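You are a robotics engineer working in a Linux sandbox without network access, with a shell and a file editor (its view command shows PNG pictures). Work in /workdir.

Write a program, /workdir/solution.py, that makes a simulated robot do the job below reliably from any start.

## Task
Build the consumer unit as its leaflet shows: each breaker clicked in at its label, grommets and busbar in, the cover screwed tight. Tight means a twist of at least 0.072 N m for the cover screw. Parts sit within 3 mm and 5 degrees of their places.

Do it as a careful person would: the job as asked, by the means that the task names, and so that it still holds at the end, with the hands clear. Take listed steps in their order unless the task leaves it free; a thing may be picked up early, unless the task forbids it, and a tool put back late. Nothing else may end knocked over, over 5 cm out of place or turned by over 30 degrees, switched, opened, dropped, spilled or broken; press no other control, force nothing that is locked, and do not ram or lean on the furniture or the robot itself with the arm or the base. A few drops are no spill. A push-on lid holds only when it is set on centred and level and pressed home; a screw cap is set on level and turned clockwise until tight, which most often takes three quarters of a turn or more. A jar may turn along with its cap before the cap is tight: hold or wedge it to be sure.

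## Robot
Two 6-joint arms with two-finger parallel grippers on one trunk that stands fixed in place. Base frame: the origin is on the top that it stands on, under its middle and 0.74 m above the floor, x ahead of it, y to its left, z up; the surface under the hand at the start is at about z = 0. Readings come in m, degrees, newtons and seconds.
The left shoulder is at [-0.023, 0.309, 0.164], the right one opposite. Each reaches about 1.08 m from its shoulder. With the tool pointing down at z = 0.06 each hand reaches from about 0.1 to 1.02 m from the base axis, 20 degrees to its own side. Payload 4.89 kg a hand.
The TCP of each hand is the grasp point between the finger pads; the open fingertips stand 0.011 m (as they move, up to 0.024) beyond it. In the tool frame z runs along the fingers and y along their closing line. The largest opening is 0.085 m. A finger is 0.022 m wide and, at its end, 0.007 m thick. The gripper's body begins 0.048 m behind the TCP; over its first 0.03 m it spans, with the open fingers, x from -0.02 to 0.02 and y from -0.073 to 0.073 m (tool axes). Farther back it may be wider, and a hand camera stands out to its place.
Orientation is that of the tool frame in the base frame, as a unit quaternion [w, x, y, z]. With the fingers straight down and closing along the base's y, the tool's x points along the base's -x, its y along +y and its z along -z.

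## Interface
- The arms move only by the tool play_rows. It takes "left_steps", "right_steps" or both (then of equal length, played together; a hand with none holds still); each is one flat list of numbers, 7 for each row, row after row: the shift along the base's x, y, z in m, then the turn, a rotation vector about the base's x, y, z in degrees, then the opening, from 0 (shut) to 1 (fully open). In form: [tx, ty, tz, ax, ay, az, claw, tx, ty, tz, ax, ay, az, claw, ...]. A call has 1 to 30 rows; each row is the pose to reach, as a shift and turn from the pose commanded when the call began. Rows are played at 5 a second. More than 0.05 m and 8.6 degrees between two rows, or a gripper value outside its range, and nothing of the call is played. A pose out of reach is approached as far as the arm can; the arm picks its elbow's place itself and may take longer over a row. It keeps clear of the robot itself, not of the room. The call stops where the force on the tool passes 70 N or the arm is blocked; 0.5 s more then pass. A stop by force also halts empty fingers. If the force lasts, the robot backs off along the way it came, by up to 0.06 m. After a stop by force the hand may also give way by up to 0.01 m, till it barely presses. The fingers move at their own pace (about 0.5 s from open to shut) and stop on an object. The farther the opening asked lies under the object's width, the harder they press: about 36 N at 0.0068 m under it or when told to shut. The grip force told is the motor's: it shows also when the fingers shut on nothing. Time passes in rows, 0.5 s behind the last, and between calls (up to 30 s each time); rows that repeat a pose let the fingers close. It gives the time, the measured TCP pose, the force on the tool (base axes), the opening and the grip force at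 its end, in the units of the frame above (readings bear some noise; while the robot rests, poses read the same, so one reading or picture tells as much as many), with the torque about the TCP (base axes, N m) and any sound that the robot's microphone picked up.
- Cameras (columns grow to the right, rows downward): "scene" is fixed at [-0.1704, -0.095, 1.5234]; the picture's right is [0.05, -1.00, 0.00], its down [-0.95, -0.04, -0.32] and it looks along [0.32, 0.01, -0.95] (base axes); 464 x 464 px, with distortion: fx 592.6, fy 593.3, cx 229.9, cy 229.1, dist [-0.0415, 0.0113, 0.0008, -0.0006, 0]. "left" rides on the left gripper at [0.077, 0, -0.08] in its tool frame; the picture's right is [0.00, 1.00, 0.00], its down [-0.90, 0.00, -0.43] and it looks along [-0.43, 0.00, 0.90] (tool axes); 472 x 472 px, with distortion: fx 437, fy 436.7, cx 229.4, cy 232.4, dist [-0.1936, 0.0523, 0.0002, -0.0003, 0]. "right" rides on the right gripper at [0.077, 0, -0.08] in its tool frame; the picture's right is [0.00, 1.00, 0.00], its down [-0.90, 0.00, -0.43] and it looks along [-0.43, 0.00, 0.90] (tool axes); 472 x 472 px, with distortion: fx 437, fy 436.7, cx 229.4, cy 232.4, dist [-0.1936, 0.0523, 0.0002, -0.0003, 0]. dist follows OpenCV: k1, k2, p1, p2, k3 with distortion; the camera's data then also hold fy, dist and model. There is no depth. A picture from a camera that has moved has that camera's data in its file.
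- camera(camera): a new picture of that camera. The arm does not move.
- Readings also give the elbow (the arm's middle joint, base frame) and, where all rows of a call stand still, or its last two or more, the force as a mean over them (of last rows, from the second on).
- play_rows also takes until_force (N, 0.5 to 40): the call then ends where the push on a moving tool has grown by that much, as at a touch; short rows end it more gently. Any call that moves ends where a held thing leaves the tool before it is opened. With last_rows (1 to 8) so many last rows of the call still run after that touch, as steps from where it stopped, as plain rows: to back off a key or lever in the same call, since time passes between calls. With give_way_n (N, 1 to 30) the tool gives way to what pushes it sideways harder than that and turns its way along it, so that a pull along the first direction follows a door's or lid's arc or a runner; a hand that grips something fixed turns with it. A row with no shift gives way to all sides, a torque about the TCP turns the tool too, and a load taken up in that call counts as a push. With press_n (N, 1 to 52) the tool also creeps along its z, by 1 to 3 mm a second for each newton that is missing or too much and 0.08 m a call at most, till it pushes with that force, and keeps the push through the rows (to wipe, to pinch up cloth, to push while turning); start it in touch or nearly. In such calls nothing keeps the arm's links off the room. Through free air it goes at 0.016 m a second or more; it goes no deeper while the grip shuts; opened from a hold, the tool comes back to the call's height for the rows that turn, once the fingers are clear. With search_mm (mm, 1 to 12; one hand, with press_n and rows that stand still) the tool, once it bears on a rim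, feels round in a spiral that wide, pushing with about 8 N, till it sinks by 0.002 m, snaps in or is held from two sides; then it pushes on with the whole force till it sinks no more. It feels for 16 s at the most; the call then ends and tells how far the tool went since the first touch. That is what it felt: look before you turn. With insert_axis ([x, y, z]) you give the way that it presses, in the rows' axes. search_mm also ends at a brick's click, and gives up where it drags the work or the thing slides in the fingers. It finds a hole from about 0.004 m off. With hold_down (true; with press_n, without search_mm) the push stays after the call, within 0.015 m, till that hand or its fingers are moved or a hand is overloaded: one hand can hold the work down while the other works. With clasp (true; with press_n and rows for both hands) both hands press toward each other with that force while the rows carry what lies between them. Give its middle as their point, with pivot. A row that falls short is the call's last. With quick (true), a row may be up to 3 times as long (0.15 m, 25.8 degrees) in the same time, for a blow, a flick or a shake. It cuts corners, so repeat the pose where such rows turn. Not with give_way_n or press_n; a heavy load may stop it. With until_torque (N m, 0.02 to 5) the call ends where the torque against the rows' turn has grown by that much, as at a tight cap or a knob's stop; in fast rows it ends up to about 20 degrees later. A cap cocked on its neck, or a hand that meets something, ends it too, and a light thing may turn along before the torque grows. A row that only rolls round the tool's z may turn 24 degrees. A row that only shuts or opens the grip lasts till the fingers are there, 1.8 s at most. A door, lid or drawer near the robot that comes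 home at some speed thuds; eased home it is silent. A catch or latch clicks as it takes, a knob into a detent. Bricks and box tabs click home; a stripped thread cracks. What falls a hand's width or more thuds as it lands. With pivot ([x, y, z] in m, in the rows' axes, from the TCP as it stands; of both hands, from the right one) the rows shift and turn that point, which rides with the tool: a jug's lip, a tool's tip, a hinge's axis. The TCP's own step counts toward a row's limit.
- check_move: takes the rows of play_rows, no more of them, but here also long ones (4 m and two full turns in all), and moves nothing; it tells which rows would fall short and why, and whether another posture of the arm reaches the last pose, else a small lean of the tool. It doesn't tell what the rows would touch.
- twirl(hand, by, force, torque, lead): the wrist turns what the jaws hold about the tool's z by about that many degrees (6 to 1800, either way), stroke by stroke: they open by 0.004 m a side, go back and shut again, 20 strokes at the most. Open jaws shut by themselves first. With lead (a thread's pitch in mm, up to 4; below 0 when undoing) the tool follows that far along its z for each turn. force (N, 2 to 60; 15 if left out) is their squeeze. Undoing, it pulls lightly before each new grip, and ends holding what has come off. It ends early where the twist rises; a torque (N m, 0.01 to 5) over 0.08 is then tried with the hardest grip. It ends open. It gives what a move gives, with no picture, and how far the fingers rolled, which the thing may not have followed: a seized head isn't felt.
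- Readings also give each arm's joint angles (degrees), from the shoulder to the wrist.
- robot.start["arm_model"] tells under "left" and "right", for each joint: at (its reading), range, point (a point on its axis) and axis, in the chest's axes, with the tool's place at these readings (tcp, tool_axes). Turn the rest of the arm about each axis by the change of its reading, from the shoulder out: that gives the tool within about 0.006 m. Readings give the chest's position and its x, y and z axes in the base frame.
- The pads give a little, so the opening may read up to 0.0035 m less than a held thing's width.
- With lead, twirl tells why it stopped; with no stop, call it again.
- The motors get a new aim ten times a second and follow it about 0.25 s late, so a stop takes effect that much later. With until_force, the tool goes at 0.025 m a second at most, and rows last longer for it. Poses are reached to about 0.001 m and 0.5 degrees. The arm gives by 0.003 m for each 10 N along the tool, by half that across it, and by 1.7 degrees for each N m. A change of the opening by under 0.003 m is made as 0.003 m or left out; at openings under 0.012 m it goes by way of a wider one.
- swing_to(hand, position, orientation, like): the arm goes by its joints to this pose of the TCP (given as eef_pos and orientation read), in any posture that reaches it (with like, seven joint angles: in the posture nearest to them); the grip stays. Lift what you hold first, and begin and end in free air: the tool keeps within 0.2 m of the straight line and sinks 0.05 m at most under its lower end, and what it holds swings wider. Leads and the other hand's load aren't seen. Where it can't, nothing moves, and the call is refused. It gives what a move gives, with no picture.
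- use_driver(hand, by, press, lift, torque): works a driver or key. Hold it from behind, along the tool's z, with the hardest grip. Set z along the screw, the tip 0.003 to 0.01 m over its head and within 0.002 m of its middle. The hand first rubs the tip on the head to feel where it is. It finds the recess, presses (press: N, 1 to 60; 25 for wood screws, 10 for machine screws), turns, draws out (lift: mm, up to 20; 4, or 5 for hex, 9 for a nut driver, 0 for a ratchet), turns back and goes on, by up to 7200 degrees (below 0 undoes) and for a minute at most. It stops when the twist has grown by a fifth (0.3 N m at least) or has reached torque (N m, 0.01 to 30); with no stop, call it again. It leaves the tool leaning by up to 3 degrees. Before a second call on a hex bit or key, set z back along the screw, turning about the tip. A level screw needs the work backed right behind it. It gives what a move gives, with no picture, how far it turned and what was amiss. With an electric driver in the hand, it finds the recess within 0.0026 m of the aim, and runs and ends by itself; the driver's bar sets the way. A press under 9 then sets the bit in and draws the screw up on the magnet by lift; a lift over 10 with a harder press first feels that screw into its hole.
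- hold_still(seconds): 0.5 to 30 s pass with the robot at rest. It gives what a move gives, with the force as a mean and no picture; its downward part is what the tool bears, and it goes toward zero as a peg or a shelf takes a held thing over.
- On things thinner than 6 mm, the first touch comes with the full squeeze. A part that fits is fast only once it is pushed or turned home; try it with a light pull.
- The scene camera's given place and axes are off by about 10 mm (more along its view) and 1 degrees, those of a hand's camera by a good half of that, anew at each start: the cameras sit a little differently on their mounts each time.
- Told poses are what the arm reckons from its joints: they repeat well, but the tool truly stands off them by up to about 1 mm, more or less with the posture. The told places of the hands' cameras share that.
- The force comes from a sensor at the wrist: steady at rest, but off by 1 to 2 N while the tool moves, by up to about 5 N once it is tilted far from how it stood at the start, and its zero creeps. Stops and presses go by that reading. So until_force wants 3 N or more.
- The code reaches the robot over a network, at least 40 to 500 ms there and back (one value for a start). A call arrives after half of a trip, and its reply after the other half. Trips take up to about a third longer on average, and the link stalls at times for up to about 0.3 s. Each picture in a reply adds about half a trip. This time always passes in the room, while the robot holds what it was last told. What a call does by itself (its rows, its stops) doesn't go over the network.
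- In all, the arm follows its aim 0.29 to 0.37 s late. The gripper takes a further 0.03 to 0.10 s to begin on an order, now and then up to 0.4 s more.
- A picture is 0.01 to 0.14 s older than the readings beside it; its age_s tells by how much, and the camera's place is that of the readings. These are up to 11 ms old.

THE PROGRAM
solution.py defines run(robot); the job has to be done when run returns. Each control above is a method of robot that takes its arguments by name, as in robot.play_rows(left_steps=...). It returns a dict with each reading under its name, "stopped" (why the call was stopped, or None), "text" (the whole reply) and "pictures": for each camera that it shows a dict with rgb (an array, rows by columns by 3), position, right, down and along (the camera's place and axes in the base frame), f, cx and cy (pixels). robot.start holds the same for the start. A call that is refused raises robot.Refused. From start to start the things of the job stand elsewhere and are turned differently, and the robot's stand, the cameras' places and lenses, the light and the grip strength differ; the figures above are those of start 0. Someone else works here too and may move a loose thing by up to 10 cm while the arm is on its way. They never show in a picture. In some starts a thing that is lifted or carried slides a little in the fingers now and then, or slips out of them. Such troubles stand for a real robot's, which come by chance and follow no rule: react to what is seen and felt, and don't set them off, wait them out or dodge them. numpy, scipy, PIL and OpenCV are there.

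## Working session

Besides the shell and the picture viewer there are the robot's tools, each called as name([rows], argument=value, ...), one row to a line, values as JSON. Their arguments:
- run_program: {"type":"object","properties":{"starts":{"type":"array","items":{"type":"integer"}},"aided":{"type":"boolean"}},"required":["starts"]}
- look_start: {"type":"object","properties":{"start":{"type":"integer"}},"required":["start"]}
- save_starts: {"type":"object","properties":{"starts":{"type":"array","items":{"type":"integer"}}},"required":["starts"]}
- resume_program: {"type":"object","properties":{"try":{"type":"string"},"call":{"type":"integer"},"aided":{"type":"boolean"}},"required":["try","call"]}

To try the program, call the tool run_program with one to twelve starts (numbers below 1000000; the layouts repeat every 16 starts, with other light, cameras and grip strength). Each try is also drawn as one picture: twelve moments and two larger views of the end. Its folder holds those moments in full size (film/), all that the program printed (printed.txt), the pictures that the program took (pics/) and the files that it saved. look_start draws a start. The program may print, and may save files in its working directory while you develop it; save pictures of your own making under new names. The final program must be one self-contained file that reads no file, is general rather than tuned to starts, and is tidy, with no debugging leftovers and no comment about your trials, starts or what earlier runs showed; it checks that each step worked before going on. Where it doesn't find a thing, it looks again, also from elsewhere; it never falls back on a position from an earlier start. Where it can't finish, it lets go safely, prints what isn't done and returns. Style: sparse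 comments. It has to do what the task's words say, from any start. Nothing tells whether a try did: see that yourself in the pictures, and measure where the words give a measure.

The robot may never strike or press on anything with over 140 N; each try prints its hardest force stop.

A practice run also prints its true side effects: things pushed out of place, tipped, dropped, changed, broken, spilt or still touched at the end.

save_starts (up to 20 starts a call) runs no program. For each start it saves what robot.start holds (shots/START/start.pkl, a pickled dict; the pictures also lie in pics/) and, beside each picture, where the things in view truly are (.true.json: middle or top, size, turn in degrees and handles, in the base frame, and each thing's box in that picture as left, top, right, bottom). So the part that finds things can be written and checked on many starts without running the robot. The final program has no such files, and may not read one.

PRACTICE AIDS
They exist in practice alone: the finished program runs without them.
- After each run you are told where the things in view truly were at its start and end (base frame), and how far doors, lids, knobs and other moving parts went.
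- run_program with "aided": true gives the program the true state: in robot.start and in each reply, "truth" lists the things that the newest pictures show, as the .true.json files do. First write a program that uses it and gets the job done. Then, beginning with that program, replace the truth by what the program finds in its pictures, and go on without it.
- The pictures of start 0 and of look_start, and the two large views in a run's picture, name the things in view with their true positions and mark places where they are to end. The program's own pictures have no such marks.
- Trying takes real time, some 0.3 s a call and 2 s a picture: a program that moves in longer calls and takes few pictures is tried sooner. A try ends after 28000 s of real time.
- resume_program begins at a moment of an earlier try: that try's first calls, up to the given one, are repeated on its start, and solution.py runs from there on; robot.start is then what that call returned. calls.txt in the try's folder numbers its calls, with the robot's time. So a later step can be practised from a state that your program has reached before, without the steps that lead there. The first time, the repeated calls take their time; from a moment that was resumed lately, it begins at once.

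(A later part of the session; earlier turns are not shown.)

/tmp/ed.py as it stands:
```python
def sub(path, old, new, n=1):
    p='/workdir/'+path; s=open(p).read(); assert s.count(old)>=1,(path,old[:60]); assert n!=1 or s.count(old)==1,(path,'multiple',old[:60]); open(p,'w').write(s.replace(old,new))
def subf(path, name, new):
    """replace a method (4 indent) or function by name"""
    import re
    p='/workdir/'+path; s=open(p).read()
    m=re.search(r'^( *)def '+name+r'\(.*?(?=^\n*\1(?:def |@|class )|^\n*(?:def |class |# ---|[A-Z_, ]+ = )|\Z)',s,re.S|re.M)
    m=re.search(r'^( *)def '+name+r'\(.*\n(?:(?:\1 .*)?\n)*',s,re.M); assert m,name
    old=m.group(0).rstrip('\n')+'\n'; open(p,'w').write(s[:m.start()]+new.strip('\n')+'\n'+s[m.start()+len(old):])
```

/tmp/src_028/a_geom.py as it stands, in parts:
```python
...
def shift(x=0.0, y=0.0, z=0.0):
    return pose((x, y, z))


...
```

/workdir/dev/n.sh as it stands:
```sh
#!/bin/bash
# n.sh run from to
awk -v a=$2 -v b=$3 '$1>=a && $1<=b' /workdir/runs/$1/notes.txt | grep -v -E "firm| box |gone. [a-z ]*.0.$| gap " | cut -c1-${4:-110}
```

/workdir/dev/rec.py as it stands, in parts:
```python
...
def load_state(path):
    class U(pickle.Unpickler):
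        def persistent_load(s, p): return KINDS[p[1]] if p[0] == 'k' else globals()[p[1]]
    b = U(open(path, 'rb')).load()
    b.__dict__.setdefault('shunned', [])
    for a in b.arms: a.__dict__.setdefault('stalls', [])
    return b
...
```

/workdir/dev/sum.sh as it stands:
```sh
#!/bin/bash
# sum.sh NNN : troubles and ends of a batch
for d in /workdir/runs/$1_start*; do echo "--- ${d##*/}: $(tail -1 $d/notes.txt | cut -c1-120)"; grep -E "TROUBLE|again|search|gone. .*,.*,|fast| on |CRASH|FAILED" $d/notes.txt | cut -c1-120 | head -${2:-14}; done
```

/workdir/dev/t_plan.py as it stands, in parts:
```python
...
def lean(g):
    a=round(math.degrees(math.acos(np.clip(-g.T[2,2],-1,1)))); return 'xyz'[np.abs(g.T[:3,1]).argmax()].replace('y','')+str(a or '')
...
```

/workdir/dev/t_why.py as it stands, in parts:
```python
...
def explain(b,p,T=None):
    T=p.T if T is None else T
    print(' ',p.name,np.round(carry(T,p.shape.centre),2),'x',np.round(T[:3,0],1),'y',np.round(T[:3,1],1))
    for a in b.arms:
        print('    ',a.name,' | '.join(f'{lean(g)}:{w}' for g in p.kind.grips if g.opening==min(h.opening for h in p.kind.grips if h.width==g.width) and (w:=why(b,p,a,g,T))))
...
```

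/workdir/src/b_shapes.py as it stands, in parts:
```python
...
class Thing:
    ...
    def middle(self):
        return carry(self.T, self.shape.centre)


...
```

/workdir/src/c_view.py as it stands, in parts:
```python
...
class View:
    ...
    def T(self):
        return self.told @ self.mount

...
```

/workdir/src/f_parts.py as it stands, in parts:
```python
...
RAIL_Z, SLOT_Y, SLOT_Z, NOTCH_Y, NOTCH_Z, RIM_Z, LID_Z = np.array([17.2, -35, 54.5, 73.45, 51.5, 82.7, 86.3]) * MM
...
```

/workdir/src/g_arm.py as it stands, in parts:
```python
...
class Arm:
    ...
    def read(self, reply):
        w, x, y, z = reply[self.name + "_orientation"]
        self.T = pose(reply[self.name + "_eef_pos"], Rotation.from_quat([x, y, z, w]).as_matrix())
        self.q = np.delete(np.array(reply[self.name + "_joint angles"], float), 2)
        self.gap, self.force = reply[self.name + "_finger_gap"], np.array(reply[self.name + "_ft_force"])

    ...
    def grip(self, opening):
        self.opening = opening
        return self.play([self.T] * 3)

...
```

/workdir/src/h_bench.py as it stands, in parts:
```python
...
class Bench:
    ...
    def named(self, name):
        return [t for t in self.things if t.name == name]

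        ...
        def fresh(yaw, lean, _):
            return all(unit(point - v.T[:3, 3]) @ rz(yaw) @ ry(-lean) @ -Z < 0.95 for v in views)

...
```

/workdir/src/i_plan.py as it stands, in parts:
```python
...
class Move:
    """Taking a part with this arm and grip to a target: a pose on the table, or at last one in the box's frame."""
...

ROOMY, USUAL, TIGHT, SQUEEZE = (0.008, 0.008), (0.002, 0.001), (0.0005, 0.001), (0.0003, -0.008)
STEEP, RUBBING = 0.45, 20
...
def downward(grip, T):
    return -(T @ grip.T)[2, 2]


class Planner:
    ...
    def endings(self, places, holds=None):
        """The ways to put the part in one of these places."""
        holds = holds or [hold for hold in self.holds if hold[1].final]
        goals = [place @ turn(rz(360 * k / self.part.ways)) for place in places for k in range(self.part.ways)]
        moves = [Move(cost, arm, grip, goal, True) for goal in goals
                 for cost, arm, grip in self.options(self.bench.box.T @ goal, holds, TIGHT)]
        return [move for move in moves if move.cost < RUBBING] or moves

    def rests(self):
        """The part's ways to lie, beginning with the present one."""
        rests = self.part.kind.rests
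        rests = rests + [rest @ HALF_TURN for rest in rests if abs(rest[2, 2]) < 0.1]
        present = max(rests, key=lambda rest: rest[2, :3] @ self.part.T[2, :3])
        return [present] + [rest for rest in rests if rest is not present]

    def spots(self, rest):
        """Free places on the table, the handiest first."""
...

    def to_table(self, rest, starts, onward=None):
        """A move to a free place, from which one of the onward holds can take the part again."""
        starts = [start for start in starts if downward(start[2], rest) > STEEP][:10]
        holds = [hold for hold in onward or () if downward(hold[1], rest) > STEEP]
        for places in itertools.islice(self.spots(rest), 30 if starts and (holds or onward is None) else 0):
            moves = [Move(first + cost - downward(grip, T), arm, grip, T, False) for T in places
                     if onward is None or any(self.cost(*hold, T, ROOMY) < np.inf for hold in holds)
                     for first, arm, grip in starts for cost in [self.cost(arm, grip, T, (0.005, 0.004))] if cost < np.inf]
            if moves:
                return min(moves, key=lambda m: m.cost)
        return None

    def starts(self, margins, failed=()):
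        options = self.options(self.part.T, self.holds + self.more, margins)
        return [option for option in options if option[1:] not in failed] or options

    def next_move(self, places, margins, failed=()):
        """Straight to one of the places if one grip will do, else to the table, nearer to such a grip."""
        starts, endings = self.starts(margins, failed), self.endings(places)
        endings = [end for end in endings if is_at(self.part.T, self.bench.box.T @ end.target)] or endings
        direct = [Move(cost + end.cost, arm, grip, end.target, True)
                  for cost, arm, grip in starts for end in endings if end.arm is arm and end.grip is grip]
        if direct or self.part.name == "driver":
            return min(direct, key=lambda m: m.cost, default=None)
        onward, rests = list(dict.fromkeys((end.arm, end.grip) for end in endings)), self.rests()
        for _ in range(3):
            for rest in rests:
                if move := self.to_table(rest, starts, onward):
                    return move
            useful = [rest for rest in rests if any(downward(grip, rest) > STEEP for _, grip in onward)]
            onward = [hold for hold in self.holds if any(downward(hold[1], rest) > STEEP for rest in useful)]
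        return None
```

```bash
cd /workdir; dev/sum.sh 030 20; tail -30 runs/030_start32/notes.txt | cut -c1-130
```

```text
--- 030_start18: 468 == DONE 1212 774 90 369
309 search [0.68, -0.65, -0.0] [0.1, 0.4, -1.1]
325 TROUBLE the screw has moved
341 search 3 [] [0.19, 0.4, 0.0] [-0.98, 0.0, 0.18]
--- 030_start23: 500 == DONE 1512 891 96 374
--- 030_start25: 499 == DONE 1287 824 101 379
67 search [0.2, -0.5, 17.2] [0.3, 0.8, 0.3]
68 on [0.3, -0.4, 16.9] [0.8, 0.6, 0.5]
82 search [0.2, -0.9, 8.3] [0.7, 1.1, 0.0]
83 on [0.3, -0.9, 7.8] [1.3, 0.8, 0.0]
160 TROUBLE something is in the way of the earth leakage breaker
167 search 3 [] [0.16, -0.14, 0.02] [1.0, 0.0, -0.0]
305 search [-1.9, -0.2, 5.5] [0.8, -0.2, 0.5]
323 TROUBLE something is in the way of the busbar
330 search 3 [] [0.12, -0.08, 0.0] [-0.0, 1.0, -0.0]
--- 030_start27: 473 == DONE 1350 821 94 379
101 search [-0.08, -0.74, 0.32] [-0.2, 1.2, 0.7]
155 TROUBLE the earth leakage breaker has moved
162 search 3 [] [0.09, -0.17, 0.02] [1.0, -0.01, -0.0]
314 search [0.59, 1.21, 2.82] [0.0, 0.4, 0.0]
352 search [-1.04, 0.83, 0.56] [0.0, 0.1, -1.9]
--- 030_start30: 597 == FAILED screw 2 no hand can get at the screw
82 search [0.15, -0.66, 0.29] [0.8, -0.7, 0.9]
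100 search [0.26, 1.35, -0.48] [0.7, -1.3, 0.3]
179 TROUBLE stopped in row 4 (right hand): the held thing left the tool; the commanded pose is now the
184 again the place on the table isn't free
188 again the place on the table isn't free
193 again the place on the table isn't free
196 TROUBLE the earth leakage breaker has moved
209 search 3 ['earth leakage breaker'] [0.23, 0.09, 0.02] [-1.0, -0.0, -0.0]
215 search 6 [] [0.28, -0.0, 0.04] [-0.0, 0.0, 1.0]
388 search [-3.4, -0.4, 6.0] [0.9, -0.7, 1.5]
389 on [-3.4, -0.5, 6.1] [1.0, -0.4, 1.5]
395 search [-0.4, -2.2, 5.9] [1.3, -0.9, 3.3]
396 on [-0.6, -2.3, 5.8] [-0.1, -0.5, 1.2]
400 TROUBLE the busbar has slid in the fingers
416 TROUBLE the fingers missed the busbar
423 search 3 [] [0.12, -0.21, 0.0] [-0.0, 1.0, 0.0]
481 TROUBLE the screw has moved
496 search 3 [] [0.05, 0.09, 0.0] [-0.98, 0.0, 0.18]
507 TROUBLE the screw slipped from the fingers
522 search 3 [] [0.19, 0.09, 0.0] [-0.98, 0.0, 0.18]
--- 030_start32: 322 == FAILED main switch the main switch slipped from the fingers
113 search [-0.72, 0.12, 0.25] [1.2, -0.2, 0.1]
181 TROUBLE the main switch slipped from the fingers
188 search 3 [] [0.38, -0.43, 0.02] [1.0, -0.0, 0.0]
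322 == FAILED main switch the main switch slipped from the fingers
--- 030_start39: 495 == DONE 1412 857 106 382
79 TROUBLE the grommet slipped from the fingers
86 search 3 [] [0.1, 0.13, 0.02] [0.0, -0.0, 1.0]
341 search [0.26, 2.45, 0.29] [0.4, -0.3, -1.7]
435 TROUBLE the screw slipped from the fingers
--- 030_start41: 483 == FAILED screw 2 no hand can get at the screw
85 search [0.34, -0.61, -0.54] [-0.5, -0.2, 0.7]
97 TROUBLE the grommet slipped from the fingers
104 search 3 [] [0.18, 0.07, 0.01] [-0.0, -0.01, 1.0]
118 search [-0.7, -1.3, 24.9] [2.3, -1.9, 1.7]
119 on [-0.9, -0.8, 24.4] [1.9, 1.3, 0.7]
129 TROUBLE can't see how the grommet is held
222 TROUBLE the oven breaker has moved
229 search 3 [] [0.14, -0.23, 0.04] [-0.0, -0.0, 1.0]
333 search [-0.8, 0.6, 3.7] [2.3, -1.7, 1.2]
438 TROUBLE the screw has moved
455 search 3 [] [0.05, 0.31, 0.0] [-0.98, 0.0, 0.18]
467 TROUBLE the fingers missed the screw
483 search 3 [] [0.06, 0.34, 0.0] [-0.98, 0.0, 0.18]
483 == FAILED screw 2 no hand can get at the screw
275 down [0.69, 1.61, 0.77] 0.46
276 gap 0.0448 0.0442
279    firm 0.71 slid 0.71 [0.54, 0.92, -0.09]
279 in hand 0.71 [0.43, 0.93, 0.02] [0.2, 0.01, 0.11]
281 set [-0.48, -0.38, -0.15]
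283 plan main switch left False -0.33 0.87
285 locate main switch 0.66 [-0.27, 0.55, -0.21] 0.14 
288 locate main switch 0.64 [-0.15, -0.96, 0.02] 0.26 
288 down [0.11, 0.67, 0.63] 0.24
289 gap 0.0448 0.0442
292    firm 0.68 slid 0.7 [-0.33, 0.38, 0.82]
292 in hand 0.68 [0.25, 0.48, 0.3] [0.3, -0.07, 0.06]
294 set [0.3, 0.2, -0.25]
296 plan main switch left False -0.33 0.87
298 locate main switch 0.64 [0.08, 0.16, 0.06] 0.19 
301 locate main switch 0.63 [-0.26, -0.63, -0.39] 0.27 
301 down [-0.33, 0.9, 0.62] 0.55
302 gap 0.0448 0.0442
305    firm 0.72 slid 0.72 [0.5, -0.3, 0.48]
305 in hand 0.72 [0.59, -0.24, 0.39] [0.19, 0.28, 0.2]
307 set [-0.36, -0.21, -0.67]
309 plan main switch left False -0.33 0.87
311 locate main switch 0.63 [-0.01, -0.09, 0.02] 0.25 
314 locate main switch 0.63 [0.12, -0.83, -0.41] 0.24 
314 down [-0.73, 0.48, 0.94] 0.51
315 gap 0.0448 0.0442
318    firm 0.71 slid 0.72 [-0.37, -0.66, -0.12]
318 in hand 0.71 [-0.39, -0.66, -0.1] [0.14, 0.02, 0.3]
320 set [-0.04, -0.51, -0.48]
322 == FAILED main switch the main switch slipped from the fingers
```

```bash
cd /workdir; dev/n.sh 030_start32 140 235; echo; dev/n.sh 030_start30 165 225 130; echo; dev/n.sh 030_start30 470 600; echo; dev/n.sh 030_start41 430 490; ls runs/030_start3[02] runs/030_start41 | grep state | tr '\n' ' '
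```

```text
140 locate main switch 0.63 [-0.14, -0.03, -0.05] 0.23 
140 down [0.65, 0.07, 0.09] 0.62
144 in hand 0.67 [0.16, 0.01, 2.85] [-0.18, 2.8, 0.13]
146 set [-0.32, 0.07, 1.99]
148 plan main switch right False -0.82 1.0
150 locate main switch 0.69 [-0.76, -0.42, -0.39] 0.44 
153 locate main switch 0.59 [-0.5, 0.33, 0.16] 0.26 
153 down [0.64, -0.29, -0.17] 0.24
157 in hand 0.7 [-0.4, -0.08, -0.67] [0.08, -0.69, 0.08]
159 set [-0.22, -0.16, 0.47]
161 plan main switch right False -0.82 1.0
163 locate main switch 0.68 [0.15, -0.15, -0.34] 0.12 
166 locate main switch 0.6 [0.22, 0.17, 0.07] 0.14 
166 down [-0.25, -0.09, -0.16] 0.19
170 in hand 0.67 [-0.16, -0.33, -0.28] [0.03, -0.16, 0.16]
172 set [0.45, -0.09, 0.11]
174 plan main switch right False -0.82 1.0
176 locate main switch 0.68 [0.45, -0.04, -0.38] 0.0997 
179 locate main switch 0.57 [-0.17, -0.04, 0.06] 0.22 
179 down [0.16, 0.61, 1.04] 0.18
181 TROUBLE the main switch slipped from the fingers
188    best ((1, 2), np.float64(0.72), [0.382, -0.435, 0.017])
188 search 3 [] [0.38, -0.43, 0.02] [1.0, -0.0, 0.0]
188 plan main switch left False -0.33 0.87
192 locate main switch 0.75 [0.52, 0.16, -0.1] 0.034 
195 locate main switch 0.64 [0.14, 0.1, 0.04] 0.29 
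195 down [-0.56, 0.38, -0.14] 0.41
200 in hand 0.68 [-1.54, 0.32, 0.65] [0.03, -0.55, 0.4]
202 set [-0.25, -0.21, -0.37]
204 plan main switch left False -0.33 0.87
207 locate main switch 0.63 [0.49, 0.34, -0.03] 0.32 
210 locate main switch 0.64 [0.01, -1.29, -0.14] 0.3 
210 down [0.43, 1.07, 0.56] 0.51
214 in hand 0.7 [0.41, 0.65, 0.18] [0.13, 0.14, 0.21]
216 set [0.03, 0.03, -0.71]
218 plan main switch left False -0.33 0.87
220 locate main switch 0.63 [-0.48, 0.18, 0.02] 0.34 
223 locate main switch 0.63 [0.38, -1.08, -0.29] 0.25 
223 down [-0.35, 1.33, 0.08] 0.13
227 in hand 0.71 [0.35, -0.13, 0.21] [0.17, 0.03, 0.33]
229 set [0.27, 0.33, -0.85]
231 plan main switch left False -0.33 0.87
233 locate main switch 0.64 [0.83, 0.9, -0.06] 0.57 

165 in hand 0.74 [-0.58, 1.41, -0.23] [-0.36, -0.38, -0.05]
167 set [-0.16, 0.19, 1.4]
169 plan earth leakage breaker right True 0.22 1.0
174 locate earth leakage breaker 0.71 [0.37, -0.16, 0.01] 0.2 
177 locate earth leakage breaker 0.6 [0.2, -0.04, 0.32] 0.0984 
177 down [0.11, 0.14, -0.54] 0.26
179 TROUBLE stopped in row 4 (right hand): the held thing left the tool; the commanded pose is now the
183 in hand 0.28 [-6.2, 0.4, -2.7] [-0.0, -10.0, 0.1]
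184 again the place on the table isn't free
187 in hand 0.26 [-6.7, 0.7, -0.8] [-0.7, -9.6, -0.1]
188 again the place on the table isn't free
192 in hand 0.26 [-5.0, 0.5, -1.6] [0.07, -0.28, -0.15]
193 again the place on the table isn't free
193 plan earth leakage breaker right True 0.22 1.0
196 locate earth leakage breaker 0.0729 [0.72, -0.35, -0.03] 2.11 
196 TROUBLE the earth leakage breaker has moved
199 in hand 0.18 [1.48, -0.43, -0.19] [0.06, 1.4, -0.11]
201 set [0.0, -0.6, -7.7]
209    best ((1, 2), np.float64(0.28), [0.23, 0.095, 0.018])
209 search 3 ['earth leakage breaker'] [0.23, 0.09, 0.02] [-1.0, -0.0, -0.0]
215    best ((1, 2), np.float64(0.8), [0.277, -0.001, 0.036])
215 search 6 [] [0.28, -0.0, 0.04] [-0.0, 0.0, 1.0]
215 plan earth leakage breaker right True 0.26 1.0
217 locate earth leakage breaker 0.67 [1.24, 0.36, -0.12] 179.8 
217 plan earth leakage breaker right True 0.26 1.0
220 locate earth leakage breaker 0.62 [0.43, 0.72, -0.16] 0.38 
223 locate earth leakage breaker 0.58 [0.21, -0.36, -0.03] 0.19 
223 down [0.32, 0.27, 0.05] 0.14

472 seated 0.68 191.8 [-0.38, 0.35, 0.26] 0.48
472 == 14 screw 1 1281 837
476 speck [0.09, 0.12, 0.0] 0.79
476 plan screw right True 1.32 1.0
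478    free 0.77
478 locate screw 0.75 [0.0, 0.0, 0.0] 0.0 
481    free 0.13
481 locate screw 0.1 [2.0, 1.4, 0.0] 0.0 
481 TROUBLE the screw has moved
486 speck [0.09, 0.12, 0.0] 0.0875
496 speck [0.06, 0.09, 0.0] 0.73
496 search 3 [] [0.05, 0.09, 0.0] [-0.98, 0.0, 0.18]
496 plan screw left False 0.48 0.64
499    free 0.83
499 locate screw 0.83 [0.0, 0.0, 0.0] 0.0 
502    free 0.8
502 locate screw 0.79 [-0.0, -1.4, 0.0] 0.0 
505 down [0.06, -0.04, -0.88] 0.15
507 TROUBLE the screw slipped from the fingers
512 speck [0.15, 0.09, 0.09] 0.17
522 speck [0.18, 0.09, 0.0] 0.79
522 search 3 [] [0.19, 0.09, 0.0] [-0.98, 0.0, 0.18]
522 plan screw right True 1.05 1.0
525    free 0.82
525 locate screw 0.81 [0.0, 0.0, 0.0] 0.0 
528    free 0.77
528 locate screw 0.75 [0.6, 0.6, 0.0] 0.0 
534 down [-0.62, 0.32, -1.16] 0.0413
542 level 0.0859 toward [-0.0, 0.98]
548 probe [0.0, 0.0] [0.3, -0.7, -9.4]
550 == 15 screw 2 1463 924
556 speck [0.38, 0.26, 0.0] 0.4
560 speck [0.18, -0.36, 0.0] 0.0874
597 speck [0.06, 0.03, 0.0] 0.72
597 search 14 [] [0.06, 0.03, 0.0] [-0.98, 0.0, 0.18]
597 == FAILED screw 2 no hand can get at the screw

431 speck [0.14, 0.31, 0.0] 0.71
431 plan screw left False -0.14 0.87
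435    free 0.79
435 locate screw 0.77 [0.0, 0.0, 0.0] 0.0 
438    free 0.34
438 locate screw 0.3 [3.0, 4.2, 0.0] 0.0 
438 TROUBLE the screw has moved
445 speck [0.14, 0.31, 0.0] 0.13
455 speck [0.04, 0.31, 0.0] 0.77
455 search 3 [] [0.05, 0.31, 0.0] [-0.98, 0.0, 0.18]
455 plan screw left False 4.45 0.64
458    free 0.76
458 locate screw 0.71 [0.0, 0.0, 0.0] 0.0 
461    free 0.76
461 locate screw 0.74 [-0.4, 0.4, 0.0] 0.0 
465 down [0.25, -0.1, -1.0] 0.37
467 TROUBLE the fingers missed the screw
473 speck [0.05, 0.32, 0.0] 0.48
483 speck [0.06, 0.34, 0.0] 0.85
483 search 3 [] [0.06, 0.34, 0.0] [-0.98, 0.0, 0.18]
483 == FAILED screw 2 no hand can get at the screw
state_00_54.pkl state_01_87.pkl state_02_105.pkl state_03_123.pkl state_04_141.pkl state_05_235.pkl state_06_268.pkl state_07_286.pkl state_08_303.pkl state_09_334.pkl state_10_352.pkl state_11_372.pkl state_12_454.pkl state_13_472.pkl state_14_550.pkl state_00_83.pkl state_01_99.pkl state_02_118.pkl state_03_134.pkl state_00_53.pkl state_01_70.pkl state_02_90.pkl state_03_152.pkl state_04_184.pkl state_05_218.pkl state_06_246.pkl state_07_264.pkl state_08_281.pkl state_09_298.pkl state_10_315.pkl state_11_344.pkl state_12_378.pkl state_13_394.pkl state_14_426.pkl 
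```

```bash
cd /workdir; cat dev/ins.py dev/t_why.py; sed -n '177,202p' runs/030_start30/log.txt | cut -c1-330
```

```text
from t_det import *
def run_views(d,state='survey'):
    b=load_state(sorted(glob.glob(f'/workdir/runs/{d}/state_{state}_*.pkl'))[0]); b2,vs=views_of(d)
    for a,a2 in zip(b.arms,b2.arms): a2.mount[:]=a.mount; a2.box=a.box
    return b,{v.call:v for v in vs}
def rviews(d,state):
    """views of any run (also resumed), with mounts from a saved state; keyed by call number"""
    b=load_state(glob.glob('/workdir/runs/'+state)[0]); recs=records(d); V={}
    try: n0=int(open(glob.glob(f'/workdir/runs/{d}/log.txt')[0]).readline().split()[0])-1
    except Exception: n0=0
    for k,(n,kw,r) in enumerate(recs):
        if 'left_eef_pos' in r:
            for a in b.arms: a.read(r)
        if n=='camera':
            a=b.arms[HANDS.index(kw['camera'])]
            class Rb: camera=staticmethod(lambda camera,r=r:decode(r))
            b.robot=Rb; v=a.look(); v.arm=a; v.call=k+n0; v.tool=a.T; v.gap=a.gap; v.truth=r.get('truth'); V[v.call]=v
    return b,V
def bgr(v,gam=.8): return (255*(np.clip(v.rgb,0,255)[...,::-1]/255)**gam).astype(np.uint8)
from t_plan import *
def why(b,part,arm,grip,T):
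    tool=T@grip.T
    if tool[2,2]>-0.12: return None
    if moved(tool,hand_balls(grip.width-0.002))[:,2].min()<0.0003: return 'table'
    way=[arm.chain.ik(P,margin=5) for P in (tool,blend(tool,hoist(part.shape,T,tool),.025/apart(tool,hoist(part.shape,T,tool))[0]),hoist(part.shape,T,tool),approach(tool))]
    if any(q is None for q in way): return 'ik'+''.join('x' if q is None else '.' for q in way)
    if any(q[2]<18 or not 14<q[4]<166 for q in way): return 'sing'
    if np.ptp(way,axis=0).max()>70: return 'jump'
    sp=arm.space(grip.opening,without=[part]); g=np.array([sp.gaps(q) for q in way]).min(0)
    def dist(t):
        return min(Solids([t]).gaps(np.r_[moved(arm.chain.fk(q),sp.hand),*arm_balls(arm.chain,q)[1:]]).min() for q in way)
    w=min([t for t in b.obstacles() if t is not part],key=dist)
    return f'{w.name[:5]}{g[0]*1000:.0f}'+(f' rob{g[1]*1000:.0f}' if g[1]<.005 else '')+(f' fl{g[2]*1000:.0f}' if g[2]<0 else '')
def explain(b,p,T=None):
    T=p.T if T is None else T
    print(' ',p.name,np.round(carry(T,p.shape.centre),2),'x',np.round(T[:3,0],1),'y',np.round(T[:3,1],1))
    for a in b.arms:
        print('    ',a.name,' | '.join(f'{lean(g)}:{w}' for g in p.kind.grips if g.opening==min(h.opening for h in p.kind.grips if h.width==g.width) and (w:=why(b,p,a,g,T))))
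def chart(b,title):
    im=np.full((330,480,3),60,np.uint8); px=lambda P:np.c_[240-(P[:,1]-b.box.T[1,3])*400,300-P[:,0]*400].astype(np.int32)
    for t in b.things+b.stands:
        for k in np.flatnonzero(t.shape.solid):
            C=np.array(list(itertools.product(*zip(t.shape.lo[k],t.shape.hi[k]))))
            if t.name=='leaflet': C=carry(inv(t.T),carry(t.T,LEAFLET.corners))
            c=tuple(map(int,t.shape.colour[k][::-1]))
            if t.shape.round[k] and t.name in('foot','mast'): cv2.circle(im,tuple(map(int,px(carry(t.T,t.shape.mid[k][None]))[0])),int(t.shape.half[k,0]*400),c,-1)
            else: cv2.fillConvexPoly(im,cv2.convexHull(px(carry(t.T,C))),c if t.name!='grommet' else (0,0,0))
    cv2.putText(im,title,(5,20),0,.6,(255,255,255)); return im
if __name__=='__main__':
  ims=[]
  for spec in sys.argv[1:]:
    s,*ks=map(int,spec.split(',')); b=fresh(s); ims.append(chart(b,str(s))); print(s)
    for k,p in enumerate(steps(b)):
        if k in ks: explain(b,p)
        p.T=b.box.T@p.goal
  mont(ims,'/workdir/v/a.png',3)
177 477.7 camera right 0 {'camera': 'right'}    taken
178 479.7 play_rows right 3 {} [0.1207, -0.0925, 0.0715] [0.7, -0.5, -1.1] 0.0449 
179 481.9 play_rows right 13 {'until_force': 20} [0.1206, -0.093, 0.1012] [-0.4, -1.4, 4.5] 0.0068 stopped in row 4 (right hand): the held thing left the tool; the commanded pose is now the measured one
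180 486.0 play_rows right 9 {'until_force': 30} [0.1204, -0.0928, 0.1813] [1.5, -0.8, -2.8] 0.0068 
181 491.4 play_rows right 22 {} [0.1205, -0.0911, 0.1832] [1.3, -1.2, -2.9] 0.0068 
182 492.8 play_rows right 3 {} [0.1199, -0.0924, 0.1834] [0.4, -0.1, -2.5] 0.0068 
183 492.8 camera right 0 {'camera': 'right'}    taken
184 498.3 play_rows right 22 {'until_force': 5} [0.1201, -0.0923, 0.101] [0.5, -0.8, -1.9] 0.0068 stopped in row 19 (right hand): the force on the tool changed by as much as was asked; the commanded pose now lies on the row's line, as far along as the tool got
185 502.4 play_rows right 9 {'until_force': 30} [0.1195, -0.0925, 0.1832] [-0.1, -0.9, -2.8] 0.0068 
186 505.9 play_rows right 13 {} [0.1199, 0.0083, 0.1841] [0.7, -0.7, -2.8] 0.0068 
187 505.9 camera right 0 {'camera': 'right'}    taken
188 511.3 play_rows right 22 {'until_force': 5} [0.1206, 0.0082, 0.1011] [0.6, -0.8, -2.8] 0.0068 stopped in row 19 (right hand): the force on the tool changed by as much as was asked; the commanded pose now lies on the row's line, as far along as the tool got
189 515.5 play_rows right 9 {'until_force': 30} [0.1196, 0.0077, 0.1845] [1.1, -1.0, -3.6] 0.0068 
190 520.9 play_rows right 22 {} [0.2614, -0.0065, 0.1832] [0.6, -0.7, -2.0] 0.0068 
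191 522.5 play_rows right 4 {} [0.2794, -0.0125, 0.1833] [0.0, -1.3, -2.7] 0.0068 
192 522.5 camera right 0 {'camera': 'right'}    taken
193 527.9 play_rows right 22 {'until_force': 5} [0.2799, -0.0122, 0.1008] [0.0, -0.6, -2.3] 0.0068 stopped in row 19 (right hand): the force on the tool changed by as much as was asked; the commanded pose now lies on the row's line, as far along as the tool got
194 532.8 play_rows right 10 {'until_force': 20} [0.2797, -0.0121, 0.1832] [0.4, -1.5, -0.6] 0.0626 
195 536.5 play_rows right 14 {} [0.1205, -0.0924, 0.1523] [1.0, -0.2, -1.0] 0.0626 
196 536.5 camera right 0 {'camera': 'right'}    taken
197 538.0 play_rows right 1 {'until_force': 30} [0.1206, -0.0923, 0.1523] [1.1, -0.3, -0.8] 0.0626 
198 542.8 play_rows right 17 {} [0.1197, 0.2079, 0.1835] [0.9, 0.2, 0.2] 0.0626 
199 542.8 camera right 0 {'camera': 'right'}    taken
200 549.0 play_rows right 22 {'until_force': 5} [0.1197, 0.2083, 0.0824] [1.2, -0.7, -0.8] 0.0626 
201 554.0 play_rows right 21 {'until_force': 3} [0.1199, 0.2074, 0.0633] [0.6, -1.3, 0.3] 0.0626 
202 555.4 play_rows right 3 {} [0.1199, 0.2074, 0.0633] [0.7, -1.2, 0.2] 0.0626 
```

```bash
cd /workdir/dev; export OMP_NUM_THREADS=1 OPENBLAS_NUM_THREADS=1; cat t_plan.py | head -50; cat > t_p32.py <<'E'
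from ins import *
b=load_state(glob.glob('/workdir/runs/030_start32/state_03*')[0])
p=b.named('main switch')[0]; places=[shift(b.labels['main switch'],0,RAIL_Z)]
for it in range(4):
    P=Planner(b,p); ends=P.endings(places); st=P.starts(USUAL)
    print('at',p.middle.round(3),p.T[2,:3].round(1),'ends',[(e.arm.name,round(e.cost,2),e.grip.opening,e.grip.T[:3,:3].round(0)[1,1]) for e in ends])
    onward=list(dict.fromkeys((e.arm,e.grip) for e in ends))
    for rest in P.rests():
        s2=[s for s in st if downward(s[2],rest)>STEEP]
        print('  rest',rest[2,:3].round(1),len(s2),[(s[1].name[0],round(downward(s[2],rest),2),round(downward(s[2],p.T),2)) for s in s2[:10]], len([h for h in onward if downward(h[1],rest)>STEEP]))
    m=P.next_move(places,USUAL); print('  ->',m.arm.name,m.final,m.target[:3,3].round(2),m.target[2,:3].round(1))
    if m.final: break
    p.T=m.target
E
python3 t_p32.py
```

```text
from t_det import *
def fresh(s):
    return load_state(glob.glob(f'/workdir/dev/state_inv{s}_0.pkl')[0])
def lean(g):
    a=round(math.degrees(math.acos(np.clip(-g.T[2,2],-1,1)))); return 'xyz'[np.abs(g.T[:3,1]).argmax()].replace('y','')+str(a or '')
def todo(b):
    L=b.labels; out=[]
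    for g,x in zip(b.named('grommet'),NOTCHES): out.append((g,[shift(x,NOTCH_Y,NOTCH_Z)]))
    for n,x in L.items(): out.append((b.named(n)[0],[shift(x,0,RAIL_Z)]))
    out.append((b.named('busbar')[0],[shift(.018,SLOT_Y,SLOT_Z)]))
    out.append((b.named('cover')[0],[shift(z=RIM_Z)]))
    return out
if __name__=='__main__':
  for s in map(int,sys.argv[1:]):
    b=fresh(s); t=time.time(); o=[]; W=Work(b)
    for p,places in todo(b):
        w=p.name[:4]
        for k in range(5):
            try: th,m=W.plan(p,places,[])
            except Trouble: w+=':NONE'; break
            w+=':'+('' if th is p else '['+th.name[:4]+']')+f'{m.arm.name[0]}{lean(m.grip)}'+(f'({m.cost:.1f})' if m.final and m.cost>2.5 else '')
            if m.final: break
            th.T=m.target
        p.T=b.box.T@places[0]; p.done=True; o.append(w)
    d=b.named('driver')[0]; m=Planner(b,d).next_move([shift(z=LID_Z+.015)],USUAL)
    w='driver:'+(m.arm.name[0] if m else 'NONE')
    if m:
        for x in HOLES: w+=f' {len(Planner(b,d).endings([shift(x,0,LID_Z+.015)],[(m.arm,m.grip)]))}'
    print(s,' '.join(o),w,'%.0f s'%(time.time()-t),flush=True)
at [ 0.484 -0.406  0.018] [ 1. -0. -0.] ends [('left', np.float64(0.14), 0.062200000000000005, np.float64(1.0)), ('left', np.float64(0.14), 0.062200000000000005, np.float64(-1.0)), ('right', np.float64(0.17), 0.062200000000000005, np.float64(1.0)), ('right', np.float64(0.17), 0.062200000000000005, np.float64(-1.0)), ('left', np.float64(0.44), 0.054200000000000005, np.float64(1.0)), ('left', np.float64(0.44), 0.054200000000000005, np.float64(-1.0)), ('right', np.float64(0.47), 0.054200000000000005, np.float64(1.0)), ('right', np.float64(0.47), 0.054200000000000005, np.float64(-1.0))]
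  rest [1. 0. 0.] 7 [('r', np.float64(1.0), np.float64(1.0)), ('r', np.float64(1.0), np.float64(1.0)), ('r', np.float64(1.0), np.float64(1.0)), ('r', np.float64(1.0), np.float64(1.0)), ('r', np.float64(1.0), np.float64(1.0)), ('r', np.float64(1.0), np.float64(1.0)), ('r', np.float64(1.0), np.float64(1.0))] 0
  rest [0. 0. 1.] 0 [] 8
  rest [-1.  0.  0.] 0 [] 0
  rest [0. 1. 0.] 0 [] 0
  rest [ 0. -1.  0.] 0 [] 0
  -> right False [ 0.41 -0.45  0.02] [1. 0. 0.]
at [ 0.38  -0.435  0.018] [1. 0. 0.] ends [('left', np.float64(0.14), 0.062200000000000005, np.float64(1.0)), ('left', np.float64(0.14), 0.062200000000000005, np.float64(-1.0)), ('right', np.float64(0.17), 0.062200000000000005, np.float64(1.0)), ('right', np.float64(0.17), 0.062200000000000005, np.float64(-1.0)), ('left', np.float64(0.44), 0.054200000000000005, np.float64(1.0)), ('left', np.float64(0.44), 0.054200000000000005, np.float64(-1.0)), ('right', np.float64(0.47), 0.054200000000000005, np.float64(1.0)), ('right', np.float64(0.47), 0.054200000000000005, np.float64(-1.0))]
  rest [1. 0. 0.] 6 [('r', np.float64(1.0), np.float64(1.0)), ('l', np.float64(0.87), np.float64(0.87)), ('r', np.float64(1.0), np.float64(1.0)), ('l', np.float64(0.87), np.float64(0.87)), ('r', np.float64(1.0), np.float64(1.0)), ('r', np.float64(1.0), np.float64(1.0))] 0
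  rest [0. 0. 1.] 2 [('l', np.float64(0.5), np.float64(0.87)), ('l', np.float64(0.5), np.float64(0.87))] 8
  rest [-1.  0.  0.] 0 [] 0
  rest [0. 1. 0.] 0 [] 0
  rest [ 0. -1.  0.] 0 [] 0
  -> right False [ 0.41 -0.45  0.02] [1. 0. 0.]
at [ 0.38  -0.435  0.018] [1. 0. 0.] ends [('left', np.float64(0.14), 0.062200000000000005, np.float64(1.0)), ('left', np.float64(0.14), 0.062200000000000005, np.float64(-1.0)), ('right', np.float64(0.17), 0.062200000000000005, np.float64(1.0)), ('right', np.float64(0.17), 0.062200000000000005, np.float64(-1.0)), ('left', np.float64(0.44), 0.054200000000000005, np.float64(1.0)), ('left', np.float64(0.44), 0.054200000000000005, np.float64(-1.0)), ('right', np.float64(0.47), 0.054200000000000005, np.float64(1.0)), ('right', np.float64(0.47), 0.054200000000000005, np.float64(-1.0))]
  rest [1. 0. 0.] 6 [('r', np.float64(1.0), np.float64(1.0)), ('l', np.float64(0.87), np.float64(0.87)), ('r', np.float64(1.0), np.float64(1.0)), ('l', np.float64(0.87), np.float64(0.87)), ('r', np.float64(1.0), np.float64(1.0)), ('r', np.float64(1.0), np.float64(1.0))] 0
  rest [0. 0. 1.] 2 [('l', np.float64(0.5), np.float64(0.87)), ('l', np.float64(0.5), np.float64(0.87))] 8
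  rest [-1.  0.  0.] 0 [] 0
  rest [0. 1. 0.] 0 [] 0
  rest [ 0. -1.  0.] 0 [] 0
  -> right False [ 0.41 -0.45  0.02] [1. 0. 0.]
at [ 0.38  -0.435  0.018] [1. 0. 0.] ends [('left', np.float64(0.14), 0.062200000000000005, np.float64(1.0)), ('left', np.float64(0.14), 0.062200000000000005, np.float64(-1.0)), ('right', np.float64(0.17), 0.062200000000000005, np.float64(1.0)), ('right', np.float64(0.17), 0.062200000000000005, np.float64(-1.0)), ('left', np.float64(0.44), 0.054200000000000005, np.float64(1.0)), ('left', np.float64(0.44), 0.054200000000000005, np.float64(-1.0)), ('right', np.float64(0.47), 0.054200000000000005, np.float64(1.0)), ('right', np.float64(0.47), 0.054200000000000005, np.float64(-1.0))]
  rest [1. 0. 0.] 6 [('r', np.float64(1.0), np.float64(1.0)), ('l', np.float64(0.87), np.float64(0.87)), ('r', np.float64(1.0), np.float64(1.0)), ('l', np.float64(0.87), np.float64(0.87)), ('r', np.float64(1.0), np.float64(1.0)), ('r', np.float64(1.0), np.float64(1.0))] 0
  rest [0. 0. 1.] 2 [('l', np.float64(0.5), np.float64(0.87)), ('l', np.float64(0.5), np.float64(0.87))] 8
  rest [-1.  0.  0.] 0 [] 0
  rest [0. 1. 0.] 0 [] 0
  rest [ 0. -1.  0.] 0 [] 0
  -> right False [ 0.41 -0.45  0.02] [1. 0. 0.]
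```

```bash
cd /workdir/dev; export OMP_NUM_THREADS=1 OPENBLAS_NUM_THREADS=1; python3 - <<'E'
exec(open('/tmp/ed.py').read())
subf('src/i_plan.py','to_table','''
    def landings(self, rest, onward):
        """Spot by spot, the free places from which one of the onward holds, if any are given, can take the part again."""
        holds = [hold for hold in onward or () if downward(hold[1], rest) > STEEP]
        for places in itertools.islice(self.spots(rest), 30 if holds or onward is None else 0):
            yield [T for T in places if onward is None or any(self.cost(*hold, T, ROOMY) < np.inf for hold in holds)]

    def to_table(self, rest, starts, onward=None):
        """A move with one of the starts to the handiest landing."""
        starts = [start for start in starts if downward(start[2], rest) > STEEP][:16]
        for places in self.landings(rest, onward) if starts else ():
            moves = [Move(first + cost - downward(grip, T), arm, grip, T, False) for T in places
                     for first, arm, grip in starts for cost in [self.cost(arm, grip, T, SETTING)] if cost < np.inf]
            if moves:
                return min(moves, key=lambda m: m.cost)
        return None

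    def feeders(self, onward):
        """The holds that can lay the part down for one of the onward holds."""
        found = []
        for rest in self.rests():
            places = [T for spot in itertools.islice(filter(None, self.landings(rest, onward)), 4) for T in spot]
            found += [hold for hold in self.holds if hold not in found and downward(hold[1], rest) > STEEP
                      and any(self.cost(*hold, T, SETTING) < np.inf for T in places)]
        return found
''')
sub('src/i_plan.py','''        if direct or self.part.name == "driver":
''','''        if direct or not starts or self.part.name == "driver":
''')
sub('src/i_plan.py','''        onward, rests = list(dict.fromkeys((end.arm, end.grip) for end in endings)), self.rests()
        for _ in range(3):
            for rest in rests:
                if move := self.to_table(rest, starts, onward):
                    return move
            useful = [rest for rest in rests if any(downward(grip, rest) > STEEP for _, grip in onward)]
            onward = [hold for hold in self.holds if any(downward(hold[1], rest) > STEEP for rest in useful)]
        return None
''','''        onward = list(dict.fromkeys((end.arm, end.grip) for end in endings))
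        for level in range(3):
            onward = self.feeders(onward) if level else onward
            for rest in self.rests():
                if move := self.to_table(rest, starts, onward):
                    return move
        return None
''')
sub('src/i_plan.py','ROOMY, USUAL, TIGHT, SQUEEZE = (0.008, 0.008), (0.002, 0.001), (0.0005, 0.001), (0.0003, -0.008)','ROOMY, SETTING, USUAL, TIGHT, SQUEEZE = (0.008, 0.008), (0.005, 0.004), (0.002, 0.001), (0.0005, 0.001), (0.0003, -0.008)')
E
head -20 t_det.py; time python3 t_p32.py | grep -v rest | cut -c1-100; time python3 t_plan.py 0 1 2 3 4 5 6 7 > o1 & python3 t_plan.py 8 9 10 11 12 13 14 15 > o2; wait; cat o1 o2
```

```text
from replay import *
import json
def truth(s):
    seen={}
    for f in glob.glob(f'/workdir/shots/{s}/pics/*.true.json'):
        for t in json.load(open(f))['things']: seen[(t['name'],tuple(t.get('centre',[])))]=t
    return [t for t in seen.values() if 'centre' in t and 'way bar' not in t['name'] and 'shaft' not in t['name']]
def setup(s):
    b,vs=views_of(f'00[78]_start{s}')
    for a,(m,T) in zip(b.arms,pickle.load(open(f'/workdir/dev/cal_{s}.pkl','rb'))): a.mount[:]=m; a.box=T
    return b,vs
def resting(shape,R,lift=0.0):
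    return pose((0,0,lift-(shape.corners@R[2]).min()),R)
if __name__=='__main__':
  for s in map(int,sys.argv[1:]):
    b,vs=setup(s); t=time.time(); y0=b.arms[0].box[1,3]
    S=Survey(vs,(-0.06,y0-0.58),(0.7,y0+0.58)); tr=truth(s)
    B1,B2=breaker_shape(1,None),breaker_shape(2,None); I=np.eye(3)
    for name,sh,rest,n in [('leaf',LEAFLET,pose((0,0,.005),rx(55)),3),('cover',COVER,shift(z=.006),3),('rack',RACK,pose(),3),('holder',HOLDER,pose(),3),('block',BLOCK,pose(),3),
        ('B1',B1,pose(),10),('B2',B2,pose(),4),('B2ly',B2,resting(B2,ry(90)),4),('grom',GROMMET,pose(),8),('bus',BUSBAR,pose(),4),('busly',BUSBAR,resting(BUSBAR,rx(90)),4)]:
at [ 0.484 -0.406  0.018] [ 1. -0. -0.] ends [('left', np.float64(0.14), 0.062200000000000005, np.fl
  -> right False [ 0.35 -0.45  0.02] [1. 0. 0.]
at [ 0.38  -0.435  0.018] [1. 0. 0.] ends [('left', np.float64(0.14), 0.062200000000000005, np.float
  -> right False [ 0.46 -0.47  0.  ] [0. 0. 1.]
at [ 0.46  -0.475  0.04 ] [0. 0. 1.] ends [('left', np.float64(0.14), 0.062200000000000005, np.float
  -> right True [-0.07  0.    0.02] [0. 0. 1.]
0 grom:l grom:l grom:l main:r90:r60:r eart:r60:r oven:r25:r hob :r sock:r fan :r ligh:r blan:l busb:lx20(2.6) cove:l driver:r 12 11 19 s
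1 grom:l25:l grom:l grom:r main:rz90:r60:r eart:l90:r45:l oven:r hob :r sock:r fan :r ligh:r blan:r busb:rx cove:l driver:r 12 11 21 s
2 grom:r grom:l grom:l main:r60:r eart:r45:r oven:l hob :r sock:r fan :r ligh:r blan:l busb:rx20(2.6) cove:l driver:r 12 11 14 s
3 grom:l grom:l grom:l main:lz90:l60:l eart:lz90:l60:l oven:r hob :r sock:r fan :r ligh:r blan:r busb:lx20(2.6) cove:l driver:r 12 11 19 s
4 grom:l grom:l45:l grom:r main:r60:r eart:r90:l60:l oven:r hob :r sock:r fan :l ligh:r blan:l busb:rx cove:l driver:r 12 11 17 s
5 grom:l25:r grom:l grom:l main:r90:r60:r eart:l90:r45:r oven:r hob :r sock:r fan :r ligh:r blan:l busb:rx cove:l driver:r 12 11 20 s
6 grom:r grom:l grom:r45:l main:r90:l45:r eart:r90:r25:r oven:r hob :r sock:r fan :l ligh:r blan:l busb:rx20(2.6) cove:l driver:r 12 11 20 s
7 grom:r grom:l grom:l main:r75:lz90:r45:r eart:l60:r oven:r hob :r sock:r fan :l ligh:r blan:r busb:lx cove:l driver:r 12 11 67 s
8 grom:r grom:l grom:l main:l60:l eart:r60:r oven:l hob :r sock:r fan :r ligh:r blan:l busb:rx90:rx35(4.0) cove:l driver:r 12 11 13 s
9 grom:l grom:r grom:l main:r60:l eart:l60:r oven:l hob :r sock:r fan :r ligh:r blan:l busb:rx90:rx35(4.0) cove:l driver:r 12 11 16 s
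10 grom:l grom:r grom:l25:l main:r90:r60:r eart:r oven:l hob :r sock:r fan :r ligh:r blan:r busb:rx cove:l driver:r 12 11 16 s
11 grom:l grom:r grom:r main:r90:l45:r eart:r45:r oven:r hob :r sock:r fan :l ligh:r blan:l busb:rx35(4.2) cove:l driver:r 12 11 15 s
12 grom:l grom:l45:l grom:l main:r eart:l45:r oven:r25:r hob :r sock:r fan :r ligh:r blan:r busb:rx35(4.1) cove:l driver:r 12 11 17 s
13 grom:l grom:l grom:l main:rz90:r60:r eart:l60:r oven:l hob :r sock:r fan :r ligh:r blan:l busb:rx cove:l driver:r 12 11 16 s
14 grom:r25:r grom:r grom:r main:r eart:lz90:r45:r oven:r45:l hob :r sock:r fan :rx25:l ligh:r blan:r busb:lx cove:r driver:r 11 11 17 s
15 grom:r25:l grom:l grom:l main:r eart:l60:r oven:l hob :r sock:l fan :r ligh:r blan:l busb:rx cove:l driver:r 12 11 14 s
real	0m7.210s
user	0m7.122s
sys	0m0.072s

real	3m18.083s
user	3m16.962s
sys	0m0.216s
```

```bash
cd /workdir/dev; export OMP_NUM_THREADS=1 OPENBLAS_NUM_THREADS=1; grep -h -A3 "== 4" ../runs/030_start39/notes.txt | cut -c1-100;  grep -h "plan" ../runs/030_start39/notes.txt | head -12 | cut -c1-100; cat > t_p7.py <<'E'
from t_why import *
b=fresh(7); p=b.named('main switch')[0]; explain(b,p)
for m in (USUAL,SQUEEZE): print([(s[1].name,lean(s[2]),round(s[0],1)) for s in Planner(b,p).starts(m)])
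E
sed -i 's/^from t_plan import \*/from t_plan import */' t_why.py; python3 t_p7.py
```

```text
118 == 4 main switch 302 280
118 plan main switch right False -0.75 1.0
121 locate main switch 0.71 [0.24, -0.1, -0.12] 0.41 
124 locate main switch 0.65 [-0.18, 0.31, 0.46] 0.15 
54 plan grommet right True 0.35 1.0
70 plan grommet left True 0.25 1.0
86 plan grommet left True 0.25 1.0
102 plan grommet left True 1.52 1.0
118 plan main switch right False -0.75 1.0
132 plan main switch left False 0.31 0.71
146 plan main switch right True 0.3 1.0
165 plan earth leakage breaker left False 0.46 0.87
180 plan earth leakage breaker right True 0.24 1.0
200 plan oven breaker right True 0.45 1.0
218 plan hob breaker right True 0.49 1.0
236 plan socket breaker right True 0.53 1.0
  main switch [ 0.44 -0.44  0.02] x [0. 0. 1.] y [ 0.8  0.5 -0. ]
     left 25:table | 25:ikxxxx | 45:socke-13 | 45:ikxxxx | 60:socke-4 | 60:ikxxxx | 90:ikxxxx | 90:ikxxxx | z90:ikxxxx | z90:ikxxxx | z90:ikxxxx | z90:ikxxxx | z90:ikxxxx | z90:ikxxxx | z90:ikxxxx | z90:ikxxxx
     right 25:table | 25:jump | 45:socke-13 | 45:socke-13 | 60:socke-4 | 60:socke-4 | 90:fan b16 | 90:fan b16 | z90:fan b7 | z90:fan b7 | z90:socke3 | z90:socke3 | z90:fan b43 | z90:fan b43 | z90:unsee1 | z90:unsee1
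[('right', '90', np.float64(0.1)), ('right', '90', np.float64(0.1)), ('right', '90', np.float64(0.4)), ('right', '90', np.float64(0.4)), ('right', 'z90', np.float64(1.1)), ('right', 'z90', np.float64(1.1)), ('right', 'z90', np.float64(1.4)), ('right', 'z90', np.float64(1.4)), ('right', 'z90', np.float64(1.8)), ('right', 'z90', np.float64(1.8))]
[('right', '90', np.float64(0.1)), ('right', '90', np.float64(0.1)), ('right', '90', np.float64(0.4)), ('right', '90', np.float64(0.4)), ('right', 'z90', np.float64(1.1)), ('right', 'z90', np.float64(1.1)), ('right', 'z90', np.float64(1.4)), ('right', 'z90', np.float64(1.4)), ('right', 'z90', np.float64(1.8)), ('right', 'z90', np.float64(1.8)), ('right', 'z90', np.float64(2.0)), ('right', 'z90', np.float64(2.0))]
```

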